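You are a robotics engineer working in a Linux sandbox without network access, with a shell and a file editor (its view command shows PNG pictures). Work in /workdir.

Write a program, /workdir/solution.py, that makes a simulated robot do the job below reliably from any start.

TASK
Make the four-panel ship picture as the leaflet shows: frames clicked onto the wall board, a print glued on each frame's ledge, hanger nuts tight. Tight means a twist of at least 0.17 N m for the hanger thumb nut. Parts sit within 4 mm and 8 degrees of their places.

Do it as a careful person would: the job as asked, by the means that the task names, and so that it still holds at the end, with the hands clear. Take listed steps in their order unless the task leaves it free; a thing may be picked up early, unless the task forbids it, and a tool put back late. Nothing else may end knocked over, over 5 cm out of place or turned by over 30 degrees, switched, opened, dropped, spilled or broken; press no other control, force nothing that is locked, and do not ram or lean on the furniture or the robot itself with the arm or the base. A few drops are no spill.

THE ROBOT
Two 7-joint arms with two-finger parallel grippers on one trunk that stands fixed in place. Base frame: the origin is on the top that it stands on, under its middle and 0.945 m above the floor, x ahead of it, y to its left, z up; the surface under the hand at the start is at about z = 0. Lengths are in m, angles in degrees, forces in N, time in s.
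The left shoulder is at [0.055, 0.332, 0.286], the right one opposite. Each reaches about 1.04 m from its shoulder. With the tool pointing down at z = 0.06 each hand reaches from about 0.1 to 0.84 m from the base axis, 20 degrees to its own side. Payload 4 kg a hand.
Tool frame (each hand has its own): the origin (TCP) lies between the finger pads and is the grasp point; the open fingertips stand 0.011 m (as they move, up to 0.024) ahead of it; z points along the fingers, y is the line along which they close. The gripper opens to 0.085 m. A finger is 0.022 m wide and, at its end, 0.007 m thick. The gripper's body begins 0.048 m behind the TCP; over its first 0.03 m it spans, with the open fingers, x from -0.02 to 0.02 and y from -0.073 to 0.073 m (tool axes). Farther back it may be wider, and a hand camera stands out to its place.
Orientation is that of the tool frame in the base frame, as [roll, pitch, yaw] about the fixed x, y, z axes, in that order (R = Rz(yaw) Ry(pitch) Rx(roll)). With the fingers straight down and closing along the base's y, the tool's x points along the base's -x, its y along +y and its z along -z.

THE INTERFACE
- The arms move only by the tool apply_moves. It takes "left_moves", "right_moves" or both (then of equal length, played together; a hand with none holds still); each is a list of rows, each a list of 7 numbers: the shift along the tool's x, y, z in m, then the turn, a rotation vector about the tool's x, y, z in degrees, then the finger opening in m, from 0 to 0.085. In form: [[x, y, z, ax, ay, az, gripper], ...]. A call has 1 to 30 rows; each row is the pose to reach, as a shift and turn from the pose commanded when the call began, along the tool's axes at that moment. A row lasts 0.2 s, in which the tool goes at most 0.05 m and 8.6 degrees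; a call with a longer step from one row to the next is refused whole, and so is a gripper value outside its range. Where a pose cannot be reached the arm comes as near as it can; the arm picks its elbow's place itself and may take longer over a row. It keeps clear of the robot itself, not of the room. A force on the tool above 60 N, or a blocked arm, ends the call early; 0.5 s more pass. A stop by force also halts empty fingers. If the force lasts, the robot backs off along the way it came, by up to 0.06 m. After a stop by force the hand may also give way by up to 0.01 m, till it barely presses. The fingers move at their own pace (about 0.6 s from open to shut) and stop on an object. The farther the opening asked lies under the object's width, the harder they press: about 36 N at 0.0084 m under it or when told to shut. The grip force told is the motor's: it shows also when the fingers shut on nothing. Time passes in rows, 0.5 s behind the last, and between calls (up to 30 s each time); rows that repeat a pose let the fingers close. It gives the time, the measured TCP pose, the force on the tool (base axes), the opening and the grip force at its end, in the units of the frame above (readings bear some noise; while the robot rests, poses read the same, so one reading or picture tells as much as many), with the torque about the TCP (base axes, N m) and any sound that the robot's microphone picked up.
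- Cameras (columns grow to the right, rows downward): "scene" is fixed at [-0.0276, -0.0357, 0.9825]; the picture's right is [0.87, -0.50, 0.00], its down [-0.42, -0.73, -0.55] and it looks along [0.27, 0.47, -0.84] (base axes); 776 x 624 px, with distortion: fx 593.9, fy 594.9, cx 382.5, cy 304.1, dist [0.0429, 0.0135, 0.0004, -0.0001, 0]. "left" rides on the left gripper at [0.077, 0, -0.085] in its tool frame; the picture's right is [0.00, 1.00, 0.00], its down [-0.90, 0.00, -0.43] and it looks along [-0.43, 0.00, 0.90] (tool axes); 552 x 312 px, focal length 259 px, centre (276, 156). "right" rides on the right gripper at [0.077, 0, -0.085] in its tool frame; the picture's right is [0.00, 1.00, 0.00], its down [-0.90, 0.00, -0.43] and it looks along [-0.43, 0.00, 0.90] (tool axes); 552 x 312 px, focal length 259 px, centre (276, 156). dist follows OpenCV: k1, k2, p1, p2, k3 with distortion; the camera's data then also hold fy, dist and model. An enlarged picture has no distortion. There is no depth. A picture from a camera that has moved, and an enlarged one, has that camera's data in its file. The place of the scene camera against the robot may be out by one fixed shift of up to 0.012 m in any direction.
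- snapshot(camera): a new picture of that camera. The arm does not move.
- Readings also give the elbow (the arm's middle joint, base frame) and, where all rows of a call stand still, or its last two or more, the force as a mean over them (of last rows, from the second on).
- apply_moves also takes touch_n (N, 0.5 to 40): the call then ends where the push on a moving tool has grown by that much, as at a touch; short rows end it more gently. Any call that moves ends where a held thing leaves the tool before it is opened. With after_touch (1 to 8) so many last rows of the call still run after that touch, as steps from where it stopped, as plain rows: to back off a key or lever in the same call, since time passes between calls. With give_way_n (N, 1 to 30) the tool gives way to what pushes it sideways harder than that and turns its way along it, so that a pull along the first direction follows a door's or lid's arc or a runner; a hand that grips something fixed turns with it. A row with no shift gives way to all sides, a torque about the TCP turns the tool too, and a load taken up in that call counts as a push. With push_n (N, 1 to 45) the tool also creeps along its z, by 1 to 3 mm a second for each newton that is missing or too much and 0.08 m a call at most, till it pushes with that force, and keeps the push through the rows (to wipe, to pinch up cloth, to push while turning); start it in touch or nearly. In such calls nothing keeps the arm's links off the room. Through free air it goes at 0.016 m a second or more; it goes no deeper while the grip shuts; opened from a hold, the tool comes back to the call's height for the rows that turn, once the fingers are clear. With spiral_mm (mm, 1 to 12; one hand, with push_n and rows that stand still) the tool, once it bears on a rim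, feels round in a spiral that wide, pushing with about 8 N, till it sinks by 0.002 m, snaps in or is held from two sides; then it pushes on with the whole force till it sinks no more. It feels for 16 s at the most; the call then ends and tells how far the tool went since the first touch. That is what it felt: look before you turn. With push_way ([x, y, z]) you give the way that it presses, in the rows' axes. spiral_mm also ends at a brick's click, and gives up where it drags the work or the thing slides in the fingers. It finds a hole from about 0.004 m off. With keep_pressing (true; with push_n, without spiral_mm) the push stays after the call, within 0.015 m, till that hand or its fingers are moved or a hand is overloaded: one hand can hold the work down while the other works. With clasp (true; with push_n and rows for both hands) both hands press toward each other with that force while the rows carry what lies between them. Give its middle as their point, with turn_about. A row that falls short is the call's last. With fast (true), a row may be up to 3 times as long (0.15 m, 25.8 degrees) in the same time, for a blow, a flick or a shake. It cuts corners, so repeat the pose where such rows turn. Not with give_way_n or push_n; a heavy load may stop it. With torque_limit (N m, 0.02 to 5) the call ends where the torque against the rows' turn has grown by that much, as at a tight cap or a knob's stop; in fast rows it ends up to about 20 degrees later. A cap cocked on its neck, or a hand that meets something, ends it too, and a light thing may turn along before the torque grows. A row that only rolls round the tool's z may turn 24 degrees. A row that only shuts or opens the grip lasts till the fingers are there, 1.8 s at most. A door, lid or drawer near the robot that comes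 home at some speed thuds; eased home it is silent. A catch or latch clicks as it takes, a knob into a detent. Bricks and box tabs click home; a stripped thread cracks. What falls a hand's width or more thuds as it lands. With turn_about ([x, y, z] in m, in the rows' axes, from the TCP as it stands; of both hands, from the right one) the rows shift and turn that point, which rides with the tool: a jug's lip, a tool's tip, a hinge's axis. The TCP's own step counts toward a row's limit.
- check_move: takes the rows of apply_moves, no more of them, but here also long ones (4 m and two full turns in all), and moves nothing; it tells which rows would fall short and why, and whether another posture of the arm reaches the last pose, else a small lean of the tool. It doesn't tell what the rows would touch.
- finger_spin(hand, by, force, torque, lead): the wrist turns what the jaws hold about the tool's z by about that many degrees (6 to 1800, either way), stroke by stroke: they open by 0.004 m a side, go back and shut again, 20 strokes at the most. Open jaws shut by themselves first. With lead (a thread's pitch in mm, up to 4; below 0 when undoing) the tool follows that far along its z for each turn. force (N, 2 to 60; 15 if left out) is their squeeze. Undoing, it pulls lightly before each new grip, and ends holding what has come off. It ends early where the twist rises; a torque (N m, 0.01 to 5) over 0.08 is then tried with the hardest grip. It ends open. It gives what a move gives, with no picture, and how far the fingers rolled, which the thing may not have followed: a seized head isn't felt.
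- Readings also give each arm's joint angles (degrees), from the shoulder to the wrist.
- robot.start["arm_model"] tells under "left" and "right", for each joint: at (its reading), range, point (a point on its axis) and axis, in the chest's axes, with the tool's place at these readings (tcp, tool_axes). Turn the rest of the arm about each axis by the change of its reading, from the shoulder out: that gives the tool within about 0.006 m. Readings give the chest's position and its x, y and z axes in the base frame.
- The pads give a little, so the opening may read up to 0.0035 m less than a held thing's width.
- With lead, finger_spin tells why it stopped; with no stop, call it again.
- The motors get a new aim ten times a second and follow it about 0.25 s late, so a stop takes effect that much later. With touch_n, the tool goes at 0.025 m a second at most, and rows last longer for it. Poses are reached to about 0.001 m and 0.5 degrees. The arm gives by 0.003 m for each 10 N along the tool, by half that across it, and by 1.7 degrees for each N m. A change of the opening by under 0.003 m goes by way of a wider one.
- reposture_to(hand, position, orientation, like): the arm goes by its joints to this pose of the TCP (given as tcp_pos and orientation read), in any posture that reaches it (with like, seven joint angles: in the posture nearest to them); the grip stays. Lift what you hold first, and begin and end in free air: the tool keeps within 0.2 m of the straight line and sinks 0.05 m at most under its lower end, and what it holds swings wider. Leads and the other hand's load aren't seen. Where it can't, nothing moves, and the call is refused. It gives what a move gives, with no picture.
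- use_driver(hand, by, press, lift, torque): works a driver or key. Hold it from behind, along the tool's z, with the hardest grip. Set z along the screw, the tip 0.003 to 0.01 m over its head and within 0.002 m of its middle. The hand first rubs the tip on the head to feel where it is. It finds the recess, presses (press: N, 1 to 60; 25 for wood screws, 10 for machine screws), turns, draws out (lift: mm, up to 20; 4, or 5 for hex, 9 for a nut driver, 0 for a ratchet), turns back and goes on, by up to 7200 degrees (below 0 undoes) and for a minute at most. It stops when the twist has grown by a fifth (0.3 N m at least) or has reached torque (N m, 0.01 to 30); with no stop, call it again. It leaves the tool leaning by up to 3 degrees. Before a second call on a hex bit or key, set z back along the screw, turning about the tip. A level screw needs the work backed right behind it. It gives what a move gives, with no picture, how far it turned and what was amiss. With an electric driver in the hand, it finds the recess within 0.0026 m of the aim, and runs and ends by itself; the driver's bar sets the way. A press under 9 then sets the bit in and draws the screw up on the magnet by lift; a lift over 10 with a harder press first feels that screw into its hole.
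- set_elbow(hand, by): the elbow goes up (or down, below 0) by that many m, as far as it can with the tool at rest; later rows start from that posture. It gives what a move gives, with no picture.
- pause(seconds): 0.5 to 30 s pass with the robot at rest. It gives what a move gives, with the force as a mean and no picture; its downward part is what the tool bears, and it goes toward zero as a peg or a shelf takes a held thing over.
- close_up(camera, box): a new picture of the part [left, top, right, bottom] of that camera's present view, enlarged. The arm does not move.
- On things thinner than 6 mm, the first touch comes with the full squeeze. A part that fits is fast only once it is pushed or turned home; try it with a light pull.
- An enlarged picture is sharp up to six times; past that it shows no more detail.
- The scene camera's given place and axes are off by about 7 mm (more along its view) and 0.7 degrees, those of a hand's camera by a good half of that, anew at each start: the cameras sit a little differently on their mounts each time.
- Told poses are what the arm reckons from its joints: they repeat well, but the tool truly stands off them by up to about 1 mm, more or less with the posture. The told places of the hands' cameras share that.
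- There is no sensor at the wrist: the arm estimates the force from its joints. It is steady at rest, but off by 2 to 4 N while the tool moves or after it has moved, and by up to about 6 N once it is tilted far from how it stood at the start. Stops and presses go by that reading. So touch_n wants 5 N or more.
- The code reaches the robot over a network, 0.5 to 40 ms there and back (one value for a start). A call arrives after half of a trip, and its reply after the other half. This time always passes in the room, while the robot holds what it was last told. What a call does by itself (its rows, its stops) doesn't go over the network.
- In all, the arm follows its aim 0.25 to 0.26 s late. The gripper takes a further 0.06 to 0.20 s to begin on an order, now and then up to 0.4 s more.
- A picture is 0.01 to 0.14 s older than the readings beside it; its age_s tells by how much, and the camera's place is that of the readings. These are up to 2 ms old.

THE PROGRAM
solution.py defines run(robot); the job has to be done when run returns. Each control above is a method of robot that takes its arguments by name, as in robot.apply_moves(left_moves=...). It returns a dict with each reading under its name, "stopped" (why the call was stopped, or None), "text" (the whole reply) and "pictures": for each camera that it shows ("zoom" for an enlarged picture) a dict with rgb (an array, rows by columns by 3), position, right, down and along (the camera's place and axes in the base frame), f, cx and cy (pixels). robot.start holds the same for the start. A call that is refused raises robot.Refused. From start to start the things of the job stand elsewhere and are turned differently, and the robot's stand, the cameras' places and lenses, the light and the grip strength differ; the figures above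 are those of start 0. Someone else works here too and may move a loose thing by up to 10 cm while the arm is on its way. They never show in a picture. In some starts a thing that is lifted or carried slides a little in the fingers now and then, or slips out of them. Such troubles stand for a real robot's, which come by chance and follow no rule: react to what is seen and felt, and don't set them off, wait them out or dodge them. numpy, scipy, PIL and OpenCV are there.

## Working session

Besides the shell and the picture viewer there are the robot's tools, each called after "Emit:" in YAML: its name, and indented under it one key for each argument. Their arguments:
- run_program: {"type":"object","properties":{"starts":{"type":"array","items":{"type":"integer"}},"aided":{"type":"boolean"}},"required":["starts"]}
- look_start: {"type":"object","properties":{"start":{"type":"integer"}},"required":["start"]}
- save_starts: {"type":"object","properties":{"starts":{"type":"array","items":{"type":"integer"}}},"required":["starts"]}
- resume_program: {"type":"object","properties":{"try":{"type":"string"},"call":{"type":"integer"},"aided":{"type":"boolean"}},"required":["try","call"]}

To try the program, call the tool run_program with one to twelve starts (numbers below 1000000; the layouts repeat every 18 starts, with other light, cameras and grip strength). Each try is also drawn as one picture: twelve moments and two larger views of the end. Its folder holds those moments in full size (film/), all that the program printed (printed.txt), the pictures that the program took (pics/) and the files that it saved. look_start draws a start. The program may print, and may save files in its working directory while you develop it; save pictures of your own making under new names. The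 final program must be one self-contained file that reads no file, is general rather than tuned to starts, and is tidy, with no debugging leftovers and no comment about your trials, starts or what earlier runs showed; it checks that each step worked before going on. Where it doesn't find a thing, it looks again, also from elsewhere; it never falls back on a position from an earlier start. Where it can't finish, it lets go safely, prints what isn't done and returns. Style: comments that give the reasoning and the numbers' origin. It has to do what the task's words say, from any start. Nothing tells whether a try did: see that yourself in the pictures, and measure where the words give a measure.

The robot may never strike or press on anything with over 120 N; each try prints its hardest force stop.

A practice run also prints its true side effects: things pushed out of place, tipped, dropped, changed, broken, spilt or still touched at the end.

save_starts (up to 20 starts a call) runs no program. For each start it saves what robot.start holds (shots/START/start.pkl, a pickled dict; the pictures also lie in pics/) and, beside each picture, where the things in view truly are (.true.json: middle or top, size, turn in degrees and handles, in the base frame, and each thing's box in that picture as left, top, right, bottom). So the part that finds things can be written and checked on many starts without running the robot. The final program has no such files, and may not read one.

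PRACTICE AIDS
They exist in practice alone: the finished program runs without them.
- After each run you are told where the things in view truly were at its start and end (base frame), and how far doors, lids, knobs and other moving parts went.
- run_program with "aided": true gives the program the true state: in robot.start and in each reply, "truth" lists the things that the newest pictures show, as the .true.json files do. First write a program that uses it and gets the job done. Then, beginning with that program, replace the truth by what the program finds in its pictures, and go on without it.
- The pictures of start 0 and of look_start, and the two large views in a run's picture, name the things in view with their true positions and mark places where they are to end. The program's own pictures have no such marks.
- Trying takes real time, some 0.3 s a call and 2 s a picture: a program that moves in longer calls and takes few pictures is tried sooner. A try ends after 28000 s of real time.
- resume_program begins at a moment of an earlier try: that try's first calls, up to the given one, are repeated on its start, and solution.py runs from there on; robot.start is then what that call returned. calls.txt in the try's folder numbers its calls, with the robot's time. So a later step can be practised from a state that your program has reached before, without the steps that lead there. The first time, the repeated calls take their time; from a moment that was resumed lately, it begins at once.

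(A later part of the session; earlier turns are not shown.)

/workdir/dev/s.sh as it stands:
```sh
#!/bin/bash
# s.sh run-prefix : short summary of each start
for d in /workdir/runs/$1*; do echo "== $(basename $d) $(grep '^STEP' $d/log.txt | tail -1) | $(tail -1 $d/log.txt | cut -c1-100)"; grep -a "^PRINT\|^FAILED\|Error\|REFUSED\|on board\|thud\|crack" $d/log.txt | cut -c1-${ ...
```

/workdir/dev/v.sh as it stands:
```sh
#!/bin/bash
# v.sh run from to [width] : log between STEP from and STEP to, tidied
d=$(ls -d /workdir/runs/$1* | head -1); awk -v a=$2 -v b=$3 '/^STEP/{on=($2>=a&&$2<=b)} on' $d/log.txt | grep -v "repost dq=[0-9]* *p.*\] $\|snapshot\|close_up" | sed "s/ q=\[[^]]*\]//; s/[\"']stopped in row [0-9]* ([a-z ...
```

Emit:
resume_program:
  try: "029_start36"
  call: 115
  aided: true

```text
start 36: the program ran to its end; ended at 512 s after 167 calls; force stops 0; side effects: none; picture: runs/030_start36/film.png
truly, at the start (base frame, m): wall board middle [0.318, 0.5, 0.015], turned -90.0 degrees; rock print middle [0.482, 0.13, 0.021], turned -92.0 degrees; bow print middle [0.318, 0.135, 0.021], turned -92.0 degrees; stern print middle [0.479, 0.04, 0.021], turned -92.0 degrees; wave print middle [0.315, 0.045, 0.021], turned -92.0 degrees; brass wall hanger middle [0.133, 0.565, 0.002], turned 54.0 degrees; brass wall hanger middle [0.171, 0.74, 0.002], turned -70.0 degrees; small box frame middle [0.228, 0.851, 0.011], turned -123.0 degrees; small box frame middle [0.379, 0.996, 0.011], turned -2.0 degrees; small box frame middle [0.495, 0.797, 0.011], turned -86.0 degrees; small box frame middle [0.505, 0.951, 0.011], turned 4.0 degrees; hanger thumb nut middle [0.134, 0.235, 0.007], turned -34.0 degrees; hanger thumb nut middle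 [0.186, 0.298, 0.007], turned 174.0 degrees; ship picture leaflet middle [0.533, 0.455, 0.133], turned -90.0 degrees; print rest middle [0.398, 0.087, 0.009], turned -92.0 degrees; small glue bottle middle [0.381, 0.228, 0.063], turned -95.0 degrees
truly, at the end (base frame, m): wall board middle [0.319, 0.503, 0.015], turned -90.0 degrees; rock print middle [0.482, 0.13, 0.021], turned -92.0 degrees; bow print middle [0.318, 0.135, 0.021], turned -92.0 degrees; stern print middle [0.479, 0.04, 0.021], turned -92.0 degrees; wave print middle [0.315, 0.045, 0.021], turned -92.0 degrees; brass wall hanger middle [0.133, 0.565, 0.002], turned 54.0 degrees; brass wall hanger middle [0.171, 0.74, 0.002], turned -70.0 degrees; small box frame middle [0.3, 0.637, 0.025], turned -90.0 degrees; small box frame middle [0.301, 0.459, 0.025], turned 90.0 degrees; small box frame middle [0.301, 0.548, 0.025], turned -90.0 degrees; small box frame middle [0.301, 0.37, 0.025], turned 90.0 degrees; hanger thumb nut middle [0.134, 0.235, 0.007], turned -34.0 degrees; hanger thumb nut middle [0.186, 0.298, 0.007], turned 174.0 degrees; hanger rest middle [0.32, 0.732, 0.005], turned 0.0 degrees
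truly, parts that move: second turn button turns from 0 (shut) to 110 (open) degrees: 0 at the start, 0 to 0 on the way, 0 at the end; first turn button turns from 0 (shut) to 110 (open) degrees: 0 at the start, 0 to 0 on the way, 0 at the end; fourth turn button turns from 0 (shut) to 110 (open) degrees: 0 at the start, 0 to 0 on the way, 0 at the end; sixth turn button turns from 0 (shut) to 110 (open) degrees: 0 at the start, 0 to 0 on the way, 0 at the end; third turn button turns from 0 (shut) to 110 (open) degrees: 0 at the start, 0 to 0 on the way, 0 at the end; fifth turn button turns from 0 (shut) to 110 (open) degrees: 0 at the start, 0 to 0 on the way, 0 at the end
```

```bash
cd /workdir; dev/s.sh 030; dev/v.sh 030 5 6
```

```text
== 030_start36 STEP 7 lay the rock print call 237 t 428 | END 7 21
PRINT lay the rock print: the rock print looks different from near
PRINT lay the rock print: the rock print looks different from near
PRINT lay the rock print: the rock print looks different from near
PRINT lay the rock print: the rock print looks different from near
PRINT lay the rock print: the rock print looks different from near
FAILED
    ~on board: [('box', -134, -19, 25, 0, 0), ('box', 44, -18, 25, -180, 0), ('box', -45, -18, 25, 0, 0), ('box', 133, -18, 25, -180, 0)]
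STEP 5 glue the ledges call 115 t 243
    ~pick glue bottle at [0.381,0.229,0.062] right cost 22 tilt 60 final True
  #117 r t=248 1r[0,0,0,0,0,0,70.0]  p=[156.7,-589.5,368.2] f=[0.6,0.2,-1.2] w=70.0 gf=0.1 
  #120 r t=255 1r[-0.2,-0.3,0,0,0,0,70.0]  p=[399.7,162.4,100.7] f=[-0.3,-0.8,-2.5] w=70.4 gf=0.0 
    ~pick glue bottle n=237 share=0.84 d=[2.3,-1.1,2.0] r=[-0.1,0.5,0.0] | vs truth [-0.6,-1.1,1.5] yaw 0.0 tilt 0/0
  #122 r t=260 20r[-0.6,-0.9,79.0,-0.8,0,0.4,70.0] T6 p=[380.9,227.9,59.7] f=[-0.7,-0.9,-0.9] w=70.0 gf=0.1 
  #123 r t=262 1r[0,0,0,0,0,0,32.5]  p=[380.8,227.9,59.9] f=[-0.4,-0.7,-1.1] w=37.6 gf=19.1 
  #124 r t=263 3r[52.0,0,-30.0,0,0,0,32.5]  p=[380.5,227.6,120.0] f=[-1.1,-0.7,-2.8] w=37.6 gf=19.3 
  #127 l t=275 1r[0,0,0,0,0,0,60.0]  p=[155.5,589.7,368.3] f=[0.0,-0.6,0.7] w=60.0 gf=0.1 
  #129 l t=280 3r[0.5,-0.2,80.1,0,-0.2,0.1,60.0]  p=[379.6,141.0,292.2] f=[3.7,1.4,2.8] w=60.0 gf=0.0 
  #130 l t=283 13r[0,0,50.0,0,0,0,60.0] T8 p=[380.5,95.7,270.8] f=[3.0,1.8,1.9] w=60.0 gf=0.0 
  #131 l t=284 1r[0,0,0,0,0,0,32.5]  p=[380.5,95.8,270.8] f=[2.0,1.6,2.7] w=38.1 gf=23.2 
  #132 r t=285 1r[0,0,0,0,0,0,70.0]  p=[381.5,52.4,251.2] f=[-0.8,0.4,-2.0] w=70.4 gf=0.1 
  #133 r t=287 5r[0,0,-130.0,0,0,0,70.0]  p=[380.8,-54.1,326.0] f=[0.1,0.1,-2.1] w=70.4 gf=0.1 
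    ~see_board board n=374 share=0.95 d=[-0.5,1.8,0.0] r=[0,0,0.1] | vs truth [0.6,-0.7,-8.0] yaw 0.0 tilt 0/0
  #138 l t=302 3r[46.3,-27.2,47.0,0,0,-0.1,32.5]  p=[346.0,662.5,156.1] f=[-0.8,0.2,0.6] w=37.6 gf=21.7 
  #139 l t=304 5r[0,0,18.0,0,0,0,32.5] T5 p=[346.1,662.5,146.9] f=[-0.3,-0.7,2.9] w=37.6 gf=22.3 [TOUCH
  #140 l t=304 1r[0.2,0,-9.1,0.2,0,-0.3,32.5]  p=[346.1,662.0,156.0] f=[0.5,0.3,-0.1] w=37.6 gf=21.6 
  #141 l t=305 2r[-45.0,0,0,0,0,0,32.5]  p=[300.9,662.4,155.7] f=[1.5,0.9,0.6] w=37.6 gf=22.1 
  #142 l t=307 5r[0,0,18.0,0,0,0,32.5] T5 p=[300.6,662.2,147.1] f=[-0.7,0,2.0] w=37.6 gf=21.7 [TOUCH
  #143 l t=308 1r[0.7,-0.3,-8.9,-0.1,0,0.2,32.5]  p=[302.2,662.6,154.8] f=[0.3,-0.1,1.0] w=37.6 gf=22.1 
  #144 l t=309 2r[-45.0,0,0,0,0,0,32.5]  p=[256.9,662.4,154.8] f=[0.7,1.2,0.2] w=37.6 gf=21.5 
  #145 l t=310 5r[0,0,18.0,0,0,0,32.5] T5 p=[256.8,662.7,146.8] f=[-0.3,0.1,1.6] w=37.6 gf=22.1 [TOUCH
  #146 l t=311 1r[-0.5,0.2,-9.2,-0.1,0,0.2,32.5]  p=[256.7,662.0,155.9] f=[-2.0,1.0,0.5] w=37.6 gf=21.9 
  #147 l t=312 2r[0,53.0,0,0,0,0,32.5]  p=[257.3,608.6,155.6] f=[1.1,0.7,0.7] w=37.6 gf=22.0 
  #148 l t=313 5r[0,0,18.0,0,0,0,32.5] T5 p=[256.8,609.0,147.1] f=[-0.3,-0.4,1.6] w=37.6 gf=21.4 [TOUCH
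  #149 l t=314 1r[-0.5,-0.5,-8.9,-0.1,0.1,0.2,32.5]  p=[255.8,609.6,155.3] f=[0.2,0,0.8] w=37.6 gf=21.5 
  #150 l t=315 2r[45.0,0,0,0,0,0,32.5]  p=[301.4,609.3,155.4] f=[-0.3,2.8,0.0] w=37.6 gf=21.8 
  #151 l t=316 5r[0,0,18.0,0,0,0,32.5] T5 p=[301.4,609.4,146.9] f=[0.1,-0.5,2.2] w=37.6 gf=21.6 [TOUCH
  #152 l t=317 1r[-0.1,-0.1,-9.1,-0.1,0,-0.3,32.5]  p=[301.0,609.2,155.9] f=[0.2,-1.1,0.2] w=37.6 gf=21.5 
  #153 l t=318 2r[45.0,0,0,0,0,0,32.5]  p=[346.2,609.0,155.6] f=[-1.0,0,1.6] w=37.6 gf=22.0 
  #154 l t=319 5r[0,0,18.0,0,0,0,32.5] T5 p=[345.5,609.5,146.8] f=[0.7,0.6,1.6] w=37.6 gf=22.0 [TOUCH
  #155 l t=320 1r[0.8,0.1,-9.2,0.2,-0.1,0.2,32.5]  p=[347.1,609.6,155.4] f=[0,0.3,1.0] w=37.6 gf=21.5 
  #156 l t=321 2r[0,0,-60.0,0,0,0,32.5]  p=[346.3,609.6,215.9] f=[0.5,1.9,0.5] w=37.6 gf=22.1 
    ~see_board board n=408 share=0.96 d=[-0.3,-1.6,0.0] r=[0,0,-0.0] | vs truth [-1.0,-0.4,-8.0] yaw -0.0 tilt 0/0
  #160 l t=324 3r[43.2,-27.0,47.0,0,0,0,32.5]  p=[344.9,573.3,155.6] f=[-0.5,-0.6,1.8] w=37.6 gf=22.1 
  #161 l t=325 5r[0,0,18.0,0,0,0,32.5] T5 p=[344.9,573.4,147.0] f=[-0.2,-0.1,0.6] w=37.6 gf=22.4 [TOUCH
  #162 l t=326 1r[-0.1,-0.3,-9.1,0.2,-0.1,0.2,32.5]  p=[344.4,574.3,155.8] f=[-0.4,0.7,0.6] w=37.6 gf=21.6 
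  #163 l t=327 2r[-45.0,0,0,0,0,0,32.5]  p=[300.1,574.3,155.6] f=[0.1,0.6,1.1] w=37.6 gf=21.8 
  #164 l t=328 5r[0,0,18.0,0,0,0,32.5] T5 p=[299.9,574.3,146.8] f=[-0.8,-0.5,1.8] w=37.6 gf=22.3 [TOUCH
  #165 l t=329 1r[-0.1,0.5,-9.3,-0.1,0.3,-0.3,32.5]  p=[298.9,573.3,155.9] f=[-0.3,-0.3,1.1] w=37.6 gf=22.2 
  #166 l t=330 2r[-45.0,0,0,0,0,0,32.5]  p=[254.8,573.5,156.0] f=[0.8,0.5,0.6] w=37.6 gf=22.0 
  #167 l t=331 5r[0,0,18.0,0,0,0,32.5] T5 p=[254.6,574.2,146.8] f=[-0.1,-0.8,3.5] w=37.6 gf=22.4 [TOUCH
  #168 l t=332 1r[0.2,0.4,-9.3,-0.1,-0.2,0.1,32.5]  p=[254.6,573.0,156.0] f=[1.5,0.5,1.8] w=37.6 gf=22.0 
  #169 l t=333 2r[0,53.0,0,0,0,0,32.5]  p=[254.4,520.3,155.5] f=[0.7,2.0,1.0] w=37.6 gf=22.0 
  #170 l t=334 5r[0,0,18.0,0,0,0,32.5] T5 p=[254.1,520.0,146.9] f=[-0.5,0.1,1.3] w=37.6 gf=21.7 [TOUCH
  #171 l t=335 1r[0.7,-0.8,-9.2,0,0.1,0,32.5]  p=[255.4,520.7,155.7] f=[0.6,0.1,0.9] w=37.6 gf=21.3 
  #172 l t=336 2r[45.0,0,0,0,0,0,32.5]  p=[300.6,520.8,155.8] f=[0,-0.6,0.6] w=37.6 gf=22.0 
  #173 l t=337 5r[0,0,18.0,0,0,0,32.5] T5 p=[301.1,520.9,146.9] f=[-0.2,0,2.0] w=37.6 gf=21.9 [TOUCH
  #174 l t=338 1r[-1.3,0.1,-9.2,0,0.1,0,32.5]  p=[299.1,520.9,155.8] f=[0.1,-0.1,0.9] w=37.6 gf=22.1 
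  #175 l t=339 2r[45.0,0,0,0,0,0,32.5]  p=[344.6,520.6,155.8] f=[0,0.9,0.7] w=37.6 gf=21.6 
  #176 l t=341 5r[0,0,18.0,0,0,0,32.5] T5 p=[344.2,520.6,146.9] f=[0.5,-0.7,1.8] w=37.6 gf=21.9 [TOUCH
  #177 l t=341 1r[0.6,-0.1,-9.2,0,-0.3,0,32.5]  p=[344.8,521.1,155.9] f=[-0.2,0.4,1.7] w=37.6 gf=21.6 
  #178 l t=342 3r[0,0,-60.0,0,0,0,32.5]  p=[344.6,521.0,216.1] f=[-1.4,0.5,0.4] w=37.6 gf=22.4 
    ~see_board board n=442 share=0.93 d=[0,-0.2,0.0] r=[0.0,0,0.0] | vs truth [-1.2,-0.4,-8.0] yaw 0.0 tilt 0/0
  #182 l t=345 3r[44.7,-26.7,47.0,0,0,0,32.5]  p=[344.6,484.8,155.7] f=[-0.1,0.8,1.5] w=37.6 gf=21.7 
  #183 l t=347 5r[0,0,18.0,0,0,0,32.5] T5 p=[344.9,484.8,146.9] f=[0.4,0.3,1.8] w=37.6 gf=21.3 [TOUCH
  #184 l t=347 1r[-0.3,0,-9.2,0.1,-0.1,0,32.5]  p=[343.8,484.2,155.2] f=[0.4,0.5,0.5] w=37.6 gf=21.7 
  #185 l t=348 2r[-45.0,0,0,0,0,0,32.5]  p=[298.9,484.4,155.8] f=[1.0,0.2,1.1] w=37.6 gf=21.3 
  #186 l t=350 5r[0,0,18.0,0,0,0,32.5] T5 p=[299.4,484.7,146.7] f=[-0.6,0.2,2.0] w=37.6 gf=21.5 [TOUCH
  #187 l t=350 1r[0.2,-0.1,-9.4,0.1,-0.1,0,32.5]  p=[299.4,484.8,155.8] f=[-0.5,-0.3,0.0] w=37.6 gf=21.9 
  #188 l t=351 2r[-45.0,0,0,0,0,0,32.5]  p=[254.6,484.8,156.0] f=[0.2,0.1,0.1] w=37.6 gf=21.6 
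  #189 l t=353 5r[0,0,18.0,0,0,0,32.5] T5 p=[254.3,484.5,146.8] f=[0.0,-0.6,2.6] w=37.6 gf=22.0 [TOUCH
  #190 l t=353 1r[0.3,-0.3,-9.3,-0.2,0.4,0,32.5]  p=[254.6,484.8,155.8] f=[-0.2,1.3,1.8] w=37.6 gf=21.8 
  #191 l t=354 2r[0,53.0,0,0,0,0,32.5]  p=[255.5,431.2,155.7] f=[0.4,0.6,1.2] w=37.6 gf=22.1 
  #192 l t=356 5r[0,0,18.0,0,0,0,32.5] T5 p=[255.1,431.6,146.8] f=[-0.4,0,1.6] w=37.6 gf=22.1 [TOUCH
  #193 l t=356 1r[-0.4,-0.2,-9.3,-0.1,-0.3,0,32.5]  p=[254.8,431.8,156.3] f=[0.2,0.1,2.0] w=37.6 gf=22.0 
  #194 l t=357 2r[45.0,0,0,0,0,0,32.5]  p=[300.4,432.1,155.3] f=[0,0.2,0.5] w=37.6 gf=21.7 
  #195 l t=359 5r[0,0,18.0,0,0,0,32.5] T5 p=[299.6,431.8,146.7] f=[0.1,-1.4,1.9] w=37.6 gf=21.9 [TOUCH
  #196 l t=359 1r[0,0.1,-9.4,0.3,0.2,0,32.5]  p=[299.6,431.9,156.1] f=[0.1,1.1,1.1] w=37.6 gf=21.5 
  #197 l t=360 2r[45.0,0,0,0,0,0,32.5]  p=[345.2,432.2,155.3] f=[-1.1,-0.3,1.4] w=37.6 gf=21.8 
  #198 l t=362 5r[0,0,18.0,0,0,0,32.5] T5 p=[344.8,432.7,146.8] f=[0.8,0.3,1.3] w=37.6 gf=22.4 [TOUCH
  #199 l t=362 1r[-0.1,0.9,-9.3,-0.1,-0.2,0,32.5]  p=[344.5,431.6,155.8] f=[0.5,-0.8,0.5] w=37.6 gf=21.6 
  #200 l t=363 2r[0,0,-60.0,0,0,0,32.5]  p=[344.5,431.7,215.9] f=[-0.8,0.7,1.0] w=37.6 gf=21.9 
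    ~see_board board n=380 share=0.86 d=[-0.3,-0.7,0.0] r=[0,0,0.0] | vs truth [-1.9,-0.1,-8.0] yaw 0.0 tilt 0/0
  #204 l t=366 3r[54.9,-27.1,33.9,0,0,0,32.5]  p=[373.4,396.4,151.9] f=[-1.1,0.1,-0.2] w=37.6 gf=22.2 
  #205 l t=368 5r[4.7,0,17.4,0,0,0,32.5] T5 p=[373.9,396.2,141.7] f=[-1.4,-1.0,0.8] w=37.6 gf=21.9 [TOUCH
  #206 l t=368 1r[-3.4,0,-10.0,0.2,0.1,0.2,32.5]  p=[371.7,396.2,152.3] f=[0.2,0.8,0.3] w=37.6 gf=22.0 
  #207 l t=369 2r[-43.5,0,11.6,0,0,0,32.5]  p=[327.4,396.6,152.6] f=[-0.7,0.8,1.9] w=37.6 gf=22.8 
  #208 l t=371 5r[4.7,0,17.4,0,0,0,32.5] T5 p=[327.4,396.3,141.3] f=[-1.1,0.7,0.5] w=37.6 gf=22.1 [TOUCH
  #209 l t=371 1r[-2.0,0,-10.8,-0.3,-0.2,-0.2,32.5]  p=[328.6,396.9,152.4] f=[-0.4,0.2,0.9] w=37.6 gf=21.7 
  #210 l t=372 2r[-43.5,0,11.6,0,0,0,32.5]  p=[282.5,396.4,152.7] f=[0.1,1.2,0.6] w=37.6 gf=22.2 
  #211 l t=374 5r[4.7,0,17.4,0,0,0,32.5] T5 p=[283.3,396.3,140.4] f=[-1.8,-0.8,2.3] w=37.6 gf=22.0 [TOUCH
  #212 l t=375 1r[-3.2,0.1,-11.4,0.1,0.1,0.2,32.5]  p=[282.5,395.8,152.4] f=[-0.6,-0.7,1.0] w=37.6 gf=21.6 
  #213 l t=376 2r[0,53.0,0,0,0,0,32.5]  p=[282.7,342.4,152.2] f=[0.0,0.8,1.3] w=37.6 gf=22.3 
  #214 l t=377 5r[4.7,0,17.4,0,0,0,32.5] T5 p=[282.7,342.8,139.9] f=[0.3,0.6,0.8] w=37.6 gf=21.8 [TOUCH
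  #215 l t=378 1r[-2.7,-0.4,-12.1,-0.3,-0.1,-0.2,32.5]  p=[283.5,344.0,152.9] f=[-0.2,0.2,0.1] w=37.6 gf=21.9 
  #216 l t=379 2r[43.5,0,-11.6,0,0,0,32.5]  p=[328.9,344.0,152.0] f=[0.1,0.3,1.1] w=37.6 gf=22.4 
  #217 l t=380 5r[4.7,0,17.4,0,0,0,32.5] T5 p=[328.8,343.8,139.0] f=[-0.6,0.2,0.3] w=37.6 gf=21.5 [TOUCH
  #218 l t=381 1r[-4.0,0.6,-12.6,0.1,0.2,0.2,32.5]  p=[328.1,343.5,152.1] f=[0.3,0.5,-0.1] w=37.6 gf=22.2 
  #219 l t=382 2r[43.5,0,-11.6,0,0,0,32.5]  p=[372.7,343.0,152.4] f=[-0.7,1.9,1.9] w=37.6 gf=21.8 
  #220 l t=384 5r[4.7,0,17.4,0,0,0,32.5] T5 p=[373.0,342.8,137.8] f=[0.5,-0.5,1.1] w=37.6 gf=22.2 [TOUCH
  #221 l t=384 1r[-3.5,-0.4,-14.0,0.1,0,0.2,32.5]  p=[372.7,343.4,152.5] f=[-0.4,-1.1,-0.2] w=37.6 gf=21.9 
  #222 l t=385 2r[-15.5,0,-58.0,0,0,0,32.5]  p=[372.7,343.4,212.8] f=[-0.3,0.9,0.3] w=37.6 gf=22.1 
STEP 6 put the glue back call 223 t 0
  #225 r t=391 1r[0,0,0,0,0,0,70.0]  p=[156.7,-589.7,368.3] f=[0.6,-0.3,-1.3] w=70.4 gf=0.1 
  #227 r t=399 3r[-0.1,-0.2,79.5,0.1,0,0,70.0]  p=[381.4,-88.6,380.1] f=[-0.5,-2.4,-2.2] w=70.4 gf=0.1 
  #228 r t=402 13r[0,0,50.0,0,0,0,70.0] T8 p=[381.3,-48.2,351.7] f=[-0.7,-0.9,-1.6] w=70.4 gf=0.3 
  #229 r t=404 1r[0,0,0,0,0,0,32.5]  p=[381.1,-48.8,352.3] f=[-1.7,-1.7,-0.8] w=37.2 gf=19.3 
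  #230 l t=405 1r[0,0,0,0,0,0,60.0]  p=[379.8,-4.1,372.1] f=[2.3,2.1,2.2] w=59.7 gf=0.1 
  #231 l t=406 5r[0,0,-130.0,0,0,0,60.0]  p=[379.8,113.9,427.4] f=[2.9,-0.6,1.4] w=59.7 gf=0.0 
  #235 r t=426 18r[-60.8,-0.3,35.1,0,0,0,32.5] T6 p=[381.3,228.9,61.8] f=[-0.7,-1.0,-0.7] w=37.2 gf=19.3 [TOUCH
  #236 r t=427 1r[0,0,0,0,0,0,70.0]  p=[381.3,227.5,61.7] f=[-0.2,-0.2,-1.8] w=70.4 gf=0.1 
  #237 r t=428 3r[0,0,-80.0,0,0,0,70.0]  p=[398.4,160.4,102.6] f=[-0.1,-0.2,-2.6] w=70.4 gf=0.0 
```

```bash
cd /workdir; wc -l src/*.py
```

```text
   90 src/10_head.py
  135 src/15_parts.py
  180 src/20_kin.py
  229 src/30_arm.py
  199 src/40_vision.py
  196 src/50_scout.py
  179 src/60_move.py
  341 src/70_job.py
 1549 total
```

```bash
cd /workdir; cat src/10_head.py src/15_parts.py src/30_arm.py
```

```text
"""Builds the four-panel ship picture: frames, glue, prints, hangers, nuts.

Lengths are in m, angles in degrees, forces in N. A pose is a 4 x 4 matrix in the base frame.
"""
import itertools
from collections import namedtuple

import cv2
import numpy as np
from scipy import ndimage
from scipy.optimize import least_squares
from scipy.spatial.transform import Rotation

UP = np.array([0.0, 0.0, 1.0])


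class Trouble(Exception):
    """A step did not work out; the caller may try it again."""


# ---------------------------------------------------------------- poses

def turn(axis, degrees):
    """Pose(s) turned about the axis 'x', 'y' or 'z'."""
    angle = np.radians(np.asarray(degrees, float))
    i, j = {"x": (1, 2), "y": (2, 0), "z": (0, 1)}[axis]
    pose = np.tile(np.eye(4), angle.shape + (1, 1))
    pose[..., i, i] = pose[..., j, j] = np.cos(angle)
    pose[..., j, i] = np.sin(angle)
    pose[..., i, j] = -np.sin(angle)
    return pose


def shift(x=0.0, y=0.0, z=0.0):
    pose = np.eye(4)
    pose[:3, 3] = x, y, z
    return pose


def flat(x, y, z, yaw):
    """Pose of a thing that lies level."""
    return shift(x, y, z) @ turn("z", yaw)


def pose_of(position, rotation):
    pose = shift(*position)
    pose[:3, :3] = rotation
    return pose


def inverse(pose):
    return np.linalg.inv(pose)


def carry(pose, points):
    """Points given in the pose's own frame, in the frame that the pose is given in."""
    return np.asarray(points, float) @ pose[:3, :3].T + pose[:3, 3]


def yaw_of(pose):
    return np.degrees(np.arctan2(pose[1, 0], pose[0, 0]))


def tilt_of(pose):
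    return np.degrees(np.arccos(min(pose[2, 2], 1.0)))


def level(pose):
    return flat(*pose[:3, 3], yaw_of(pose))


def wrap(degrees, period=360.0):
    return (degrees + period / 2) % period - period / 2


def rotvec_of(pose):
    return Rotation.from_matrix(pose[:3, :3]).as_rotvec(degrees=True)


def norm(vectors):
    return np.linalg.norm(vectors, axis=-1)


def gap(a, b):
    """Level distance between two poses."""
    return norm(a[:2, 3] - b[:2, 3])


# Tool pointing straight down, closing along y, its camera on the -x side.
DOWN = turn("y", 180)


# ---------------------------------------------------------------- the parts

def rectangle(width, length, x=0.0, y=0.0):
    return np.array([[-1, -1], [1, -1], [1, 1], [-1, 1]]) * [width / 2, length / 2] + [x, y]


def circle(diameter, x=0.0, y=0.0, corners=20):
    angle = np.linspace(0, 2 * np.pi, corners, endpoint=False)
    return np.c_[np.cos(angle), np.sin(angle)] * diameter / 2 + [x, y]


def ramp(value, low, high):
    return np.clip((value - low) / (high - low), 0, 1)


class Kind:
    """A sort of thing: its box, its edges and its colour.

    loops are (corners, top, foot), heights over the underside; the first is the outline, the others
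    are of another colour. A hole's corners run clockwise. foot is None where only the top edge
    shows. colour rates pixels by (red - green) and (green - blue), both as parts of the brightness,
    and by the brightness; the bench is (0, 0, 1). The thing looks the same every period degrees.
    """

    def __init__(self, name, size, period=180, colour=None, loops=(), rests_at=0.0):
        self.name, self.size, self.period, self.colour = name, np.array(size), period, colour
        self.loops = loops or [(rectangle(*size[:2]), size[2], 0.0)]
        self.rests_at = rests_at  # height of its underside as it is laid out
        self.radius = norm(self.size[:2]) / 2
        samples = []  # points on the edges; the edge's direction; the way to the side face's other edge
        for corners, top, foot in self.loops:
            for a, b in zip(corners, np.roll(corners, -1, 0)):
                along = np.r_[b - a, 0] / norm(b - a)
                count = int(norm(b - a) / np.clip(self.radius / 20, 0.0015, 0.005)) + 1
                for part in (np.arange(count) + 1) / (count + 1):
                    for z, other in [(top, top)] if foot is None else [(top, foot), (foot, top)]:
                        samples.append([[*(a + part * (b - a)), z - size[2] / 2], along, UP * (other - z)])
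        self.points, self.tangents, self.sides = np.swapaxes(samples, 0, 1)

    def edges(self, eye, focal):
        """Points and directions of the edges seen from eye. The two edges of a thin side face run together."""
        sight = eye - self.points
        facing = (np.cross(self.tangents, UP) * sight).sum(1) / norm(sight)
        side = facing * norm(self.sides) * focal / norm(sight)  # its width in pixels
        seen = (side > 2.5) | (side < 0.6) & (self.sides[:, 2] <= 0)
        return self.points[seen], self.tangents[seen]


class Round(Kind):
    """A thing of pieces round its z axis, each given by the (radius, height) of its corners."""

    def __init__(self, name, size, colour, loops, pieces):
        super().__init__(name, size, 1, colour, loops)
        angle = np.radians(np.arange(0, 360, 10))
        outward = np.c_[np.cos(angle), np.sin(angle), 0 * angle]
        self.skins = []  # grids of points and their normals
        for piece in pieces:
            piece, rings = np.array(piece) - [0, size[2] / 2], []
            slopes = np.r_[-np.pi / 2, -np.arctan2(*np.diff(piece, axis=0).T), np.pi / 2]
            for i, corner in enumerate(piece):
                rings += [(*corner, slope) for slope in np.linspace(slopes[i], slopes[i + 1], 4)]
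                if i + 1 < len(piece):
                    count = int(norm(piece[i + 1] - corner) / 0.002)
                    rings += [(*p, slopes[i + 1]) for p in np.linspace(corner, piece[i + 1], count + 2)[1:-1]]
            radius, z, slope = np.array(rings).T[:, :, None, None]
            self.skins.append((radius * outward + z * UP, np.cos(slope) * outward + np.sin(slope) * UP))

    def edges(self, eye, focal):
        """Its outline is where the skin turns away from the eye."""
        points, tangents = [], []
        for skin, normals in self.skins:
            facing = (normals * (eye - skin)).sum(-1)
            turns = (facing * np.roll(facing, 1, 1) < 0) | (facing * np.vstack([facing[:1], facing[:-1]]) < 0)
            sight = (eye - skin[turns]) / norm(eye - skin[turns])[:, None]
            points.append(skin[turns])
            tangents.append(np.cross(normals[turns], sight))
        return np.vstack(points), np.vstack(tangents)


def wooden(red, yellow, bright):
    return ramp(red + yellow, 0.1, 0.26)


def brassy(red, yellow, bright):
    return ramp(yellow, 0.22, 0.45)


def printed(red, yellow, bright):
    """The prints are blue all over, but for the red ship."""
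    return np.maximum(ramp(-yellow, 0.03, 0.13), ramp(red - yellow, 0.1, 0.3))


# All sizes are measured on the parts. The board's x runs along its row of frames, its y to the edge
# with the studs; each frame clicks over two clips.
SLOTS = (np.arange(4) - 1.5) * 0.089
SLOT_Y = -0.018
STUDS = (-0.12, 0.12)
STUD_Y = 0.0905
BOARD = Kind("board", (0.37, 0.2, 0.014), 360, wooden, [(rectangle(0.37, 0.2), 0.014, 0.0)] + [
    (rectangle(0.0443, 0.0183, x, SLOT_Y + y), 0.0197, 0.014) for x in SLOTS for y in (-0.0505, 0.0505)])
FRAME = Kind("frame", (0.073, 0.148, 0.022), 180, lambda red, yellow, bright: ramp(-red - yellow, 0.06, 0.24),
             [(rectangle(0.073, 0.148), 0.022, 0.0), (rectangle(0.045, 0.12)[::-1], 0.017, 0.0)])
PRINT = Kind("print", (0.058, 0.133, 0.005), 180, printed, rests_at=0.018)
HANGER = Kind("hanger", (0.022, 0.052, 0.004), 360, brassy, [(rectangle(0.022, 0.052), 0.0037, 0.0004)] + [
    (circle(d, 0, y)[::-1], 0.0037, 0.0004) for d, y in ((0.009, 0.017), (0.0075, -0.004), (0.0056, -0.018))])
NUT = Kind("nut", (0.025, 0.025, 0.014), 30, brassy,
           [(circle(0.0252, corners=12), 0.014, 0.0), (circle(0.0065)[::-1], 0.014, None)])
BOTTLE = Round("glue bottle", (0.038, 0.038, 0.125), lambda red, yellow, bright: ramp(-yellow, 0.15, 0.33),
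               [(circle(0.019), 0.095, None), (circle(0.038), 0.075, 0.0)],  # found by its violet cap
               [[(0.0165, 0), (0.019, 0.003), (0.019, 0.072), (0.0165, 0.079), (0.011, 0.085)],
                [(0.0099, 0.0857), (0.0099, 0.0955), (0.0041, 0.1), (0.0015, 0.126)]])
HANGER_REST = Kind("hanger rest", (0.024, 0.15, 0.01), 180, wooden)
PRINT_REST = Kind("print rest", (0.082, 0.157, 0.008))  # the share of its base under one print
LEAFLET = Kind("leaflet", (0.3, 0.42, 0.002))
LEAFLET_FOOT = Kind("leaflet", (0.03, 0.42, 0.006), 180,  # the white strip along its lower edge
                    lambda red, yellow, bright: ramp(-red - yellow, 0.02, 0.09) * ramp(bright, 0.6, 0.9))
LEAN = turn("y", -62) @ shift(0.15)  # from the middle of the leaflet's foot to that of its sheet


class Thing:
    """Something on the bench; its pose is that of the middle of its box."""

    def __init__(self, kind, pose, name=None):
        self.kind, self.pose, self.size, self.name = kind, pose, kind.size, name or kind.name
        self.doubtful = kind is HANGER  # needs a close look; from afar a hanger's ends look alike

    @property
    def foot(self):
        return self.pose[2, 3] - self.size[2] / 2

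    @property
    def top(self):
        return self.pose[2, 3] + self.size[2] / 2


# ---------------------------------------------------------------- moving an arm

OPEN = 0.085
BACK = shift(z=-0.08)  # the tool comes to a thing, and leaves it, along its own axis
LIFT = shift(z=0.06)  # what it holds goes straight up and down
WORK_MARGIN = 0.009  # free distance asked of a working pose
WAY_MARGIN = 0.025  # and of the way there
CAMERA = shift(0.077, 0, -0.0844) @ turn("y", -25.5) @ turn("z", 90)  # in the tool frame
JOINT_WEIGHTS = np.array([1, 1, 1, 1, 0.6, 0.8, 0.4])  # what a degree of each joint costs


class Arm:
    def __init__(self, robot, side, room):
        self.robot, self.side, self.room = robot, side, room
        self.chain = Chain(robot.start, side)
        outward = np.sign(self.chain.foot[1])
        self.home = np.array([70 * outward, -5, 0, 100, 0, 85, 70 * outward]) * self.chain.signs
        self.mount = np.eye(4)  # where the camera truly sits, from where it is told to
        self.tint = None  # the bench's colour in that camera
        self.held = None  # the thing between the fingers; its pose is then given in the tool frame
        self.hold = None  # the Grip that it is held in
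        self.bias = np.zeros(3)  # from the TCP as it is read to where the camera's told place has it
        self.read(robot.start)
        self.aim = self.pose  # the pose last commanded: rows count from it
        self.order = OPEN  # the opening last commanded
        room.arms.append(self)

    def read(self, reply):
        rotation = Rotation.from_euler("xyz", reply[self.side + "_orientation"], degrees=True)
        self.pose = pose_of(reply[self.side + "_tcp_pos"] + self.bias, rotation.as_matrix())
        self.joints = np.array(reply[self.side + "_joint angles"], float)
        self.opening = reply[self.side + "_gripper_width"]
        self.squeeze = reply[self.side + "_grip_force"]
        self.twist = reply[self.side + "_ft_torque"][2]  # about the vertical
        self.text = reply["text"]
        return reply

    @property
    def other(self):
        return next(arm for arm in self.room.arms if arm is not self)

    @property
    def load(self):
        return NO_LOAD if self.held is None else box_balls(self.held.pose, self.held.size)

    @property
    def cost_of_parking(self):
        return 0.03 * np.abs(self.joints - self.home) @ JOINT_WEIGHTS

    def capsules(self, joints):
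        places, tool = (a[0] for a in self.chain.forward(joints))
        return ((places[0] * [1, 1, 0], places[1], 0.055), (places[1], places[3], 0.07),
                (places[3], places[5], 0.07), (places[5], tool[:3, 3], 0.11))

    def postures(self, poses, opening=OPEN, load=NO_LOAD, skip=()):
        """Rates m sequences of k tool poses (m, k, 4, 4) that are to be gone through in line.

        Gives each one's cost (inf if it cannot be done) and the best joints for its first pose.
        """
        poses = np.asarray(poses)
        elbows, flips = np.repeat(Chain.ELBOWS, 2), np.tile([1.0, -1.0], len(Chain.ELBOWS))
        joints = self.chain.solve(poses[:, None], elbows[:, None], flips[:, None])
        slack = self.chain.slack(joints).min(-1)
        good = slack > 4
        good &= (np.abs(np.diff(np.nan_to_num(joints), axis=2)) < 70).all((2, 3))
        free = np.zeros(good.shape)
        if good.any():
            free[good] = self.room.clearance(self, joints[good].reshape(-1, 7), hand_balls(opening, load),
                                             True, skip).reshape(good.sum(), -1).min(1)
        way = np.abs(np.nan_to_num(joints[:, :, 0]) - self.joints) @ JOINT_WEIGHTS
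        cost = (0.03 * way + 0.08 * np.abs(elbows) + 0.6 * np.maximum(15 - slack, 0)
                + 500 * np.maximum(WAY_MARGIN - free, 0))
        cost[~good | (free < WORK_MARGIN)] = np.inf
        best, each = cost.argmin(1), np.arange(len(poses))
        return cost[each, best], joints[each, best, 0]

    def route(self, goal):
        """Postures between which straight moves of the joints lead to the goal in free air."""
        balls = hand_balls(self.opening, self.load)
        start = self.joints
        ends = np.minimum(self.room.clearance(self, [start, goal], balls) - 0.003, WAY_MARGIN)

        def free(froms, tos):
            # Near either end the way may be as tight as that end is.
            part = np.linspace(0, 1, 26)[:, None]
            joints = (froms[:, None] + part * (tos - froms)[:, None]).reshape(-1, 7)
            eased = [e + 0.001 * np.maximum(np.abs(joints - q).max(1) - 8, 0)
                     for e, q in zip(ends, (start, goal))]
            need = np.minimum(np.minimum(*eased), WAY_MARGIN)
            return (self.room.clearance(self, joints, balls) >= need).reshape(len(froms), -1).all(1)

        def length(a, b):
            return norm((a - b) * JOINT_WEIGHTS)

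        if free(start[None], goal[None])[0]:
            return [goal]
        random = np.random.default_rng(0)
        for spread in (12, 25, 45, 70):
            vias = start + random.random((150, 1)) * (goal - start) + random.normal(0, spread, (150, 7))
            vias = np.clip(vias, self.chain.limits[:, 0] + 8, self.chain.limits[:, 1] - 8)
            vias = vias[(self.room.clearance(self, vias, balls) > WAY_MARGIN) & (vias[:, 3] > 20)]
            if not len(vias):
                continue
            out = free(np.tile(start, (len(vias), 1)), vias)
            home = free(vias, np.tile(goal, (len(vias), 1)))
            if (out & home).any():
                return [min(vias[out & home], key=lambda v: length(start, v) + length(v, goal)), goal]
            pairs = sorted(itertools.product(vias[out], vias[home]),
                           key=lambda p: length(start, p[0]) + length(*p) + length(p[1], goal))[:200]
            if pairs:
                joined = free(*np.swapaxes(pairs, 0, 1))
                if joined.any():
                    return [*pairs[joined.argmax()], goal]
        raise Trouble("no free way for the %s arm" % self.side)

    def hop(self, goal):
        """One straight move of the joints, halved while it is more than reposture_to takes."""
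        part = np.linspace(0, 1, 13)[:, None]
        tool = self.chain.forward(self.joints + part * (goal - self.joints))[1]
        path = tool[:, :3, 3]
        bulge = norm(path - path[0] - part * (path[-1] - path[0])).max()
        sag = min(path[0, 2], path[-1, 2]) - path[:, 2].min()
        size = np.abs((goal - self.joints) * JOINT_WEIGHTS).max()
        if bulge < 0.12 and sag < 0.03 and size < 75:
            try:
                angles = Rotation.from_matrix(tool[-1, :3, :3]).as_euler("xyz", degrees=True)
                reply = self.read(self.robot.reposture_to(
                    hand=self.side, position=(path[-1] - self.bias).tolist(),
                    orientation=angles.tolist(), like=goal.tolist()))
            except self.robot.Refused as refusal:
                if size < 15:
                    raise Trouble("a move of the %s arm was refused: %s" % (self.side, refusal))
            else:
                self.aim = self.pose if reply["stopped"] else tool[-1]
                if reply["stopped"]:
                    raise Trouble("the %s arm was stopped: %s" % (self.side, reply["stopped"]))
                return
        self.hop((self.joints + goal) / 2)
        self.hop(goal)

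    def travel(self, goal):
        if np.abs(goal - self.joints).max() > 0.3:
            for joints in self.route(goal):
                self.hop(joints)

    def rows(self, rows, **options):
        """Plays rows; gives why they were stopped, if they were."""
        reply = self.read(self.robot.apply_moves(**{self.side + "_moves": rows}, **options))
        self.order = rows[-1][6]
        if reply["stopped"] or "push_n" in options or "out of reach" in self.text:
            self.aim = self.pose
        else:
            last = Rotation.from_rotvec(rows[-1][3:6], degrees=True).as_matrix()
            self.aim = self.aim @ pose_of(rows[-1][:3], last)
        return reply["stopped"]

    def line(self, pose=None, opening=None, step=0.03, rest=0, **options):
        """Takes the tool straight to a pose. With options a stop is told, otherwise it is trouble."""
        pose = self.aim if pose is None else pose
        opening = self.order if opening is None else opening
        while True:
            move = inverse(self.aim) @ pose
            whole = np.r_[move[:3, 3], rotvec_of(move)]
            count = int(max(norm(whole[:3]) / step, norm(whole[3:]) / 8) + 1)
            rows = [[*(whole * min((i + 1) / count, 1)).tolist(), float(opening)]
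                    for i in range(count + rest)]
            stopped = self.rows(rows[:30], **options)
            if stopped and not options:
                raise Trouble("the %s arm was stopped: %s" % (self.side, stopped))
            if stopped or len(rows) <= 30 or "out of reach" in self.text:
                return stopped

    def through(self, poses, **options):
        """Plays up to 30 poses, a row each."""
        moves = inverse(self.aim) @ poses
        return self.rows([[*move[:3, 3].tolist(), *rotvec_of(move).tolist(), self.order] for move in moves], **options)

    def creep(self, pose, force=6):
        """Goes slowly toward a pose; gives by how much it fell short, because it touched something."""
        stopped = self.line(pose, step=0.004, touch_n=force)
        if stopped and "as was asked" not in stopped:
            raise Trouble("the %s arm was stopped: %s" % (self.side, stopped))
        return norm((self.pose - pose)[:3, 3]) if stopped else 0.0

    def true_up(self, pose):
        """Friction leaves the tool up to 1 mm and half a degree off its aim; aims past the pose by that."""
        for _ in range(2):
            miss = inverse(self.pose) @ pose
            if gap(self.pose, pose) > 0.0005 or norm(rotvec_of(miss)) > 0.4:
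                self.line(self.aim @ miss)

    def grip(self, opening):
        self.line(opening=opening)

    def holds(self, grip):
        """Whether the fingers have stopped on something as wide as the grip expects. The pads give 3.5 mm."""
        return max(grip.shut + 0.001, grip.width - 0.004) < self.opening < grip.width + 0.003

    def rise(self, height):
        self.line(shift(z=height) @ self.aim)

    def back_off(self):
        self.line(self.aim @ BACK)

    def park(self):
        """Folds the arm up on its own side, where it hides nothing and hinders nobody."""
        if np.abs(self.joints - self.home).max() > 10:
            self.travel(self.home)

    def picture(self, kind=None, pose=None):
        """A view through the hand camera; enlarged, if a thing is given, to that and 10 mm round it."""
        whole = self.robot.start["pictures"][self.side]
        size = frame = np.array(whole["rgb"].shape[1::-1])
        if kind is not None:
            corners = np.array(list(itertools.product((-1, 1), repeat=3))) * (kind.size / 2 + [0.01, 0.01, 0])
            seen = carry(inverse(self.pose @ CAMERA @ self.mount) @ pose, corners)
            pixels = np.clip(frame / 2 + whole["f"] * seen[:, :2] / np.maximum(seen[:, 2:], 0.01), 0, frame)
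            size = np.clip((np.ptp(pixels, axis=0) / frame).max(), 1 / 6, 1) * frame
        if size[0] > 0.9 * frame[0]:
            view = View(self.robot.snapshot(camera=self.side)["pictures"][self.side], self)
        else:
            corner = np.clip((pixels.min(0) + pixels.max(0) - size) / 2, 0, frame - size)
            box = np.rint([*corner, *(corner + size)]).astype(int).tolist()
            view = View(self.robot.close_up(camera=self.side, box=box)["pictures"]["zoom"], self)
        self.bias += 0.25 * (view.tool - self.pose)[:3, 3]
        self.pose = view.tool
        return view
```

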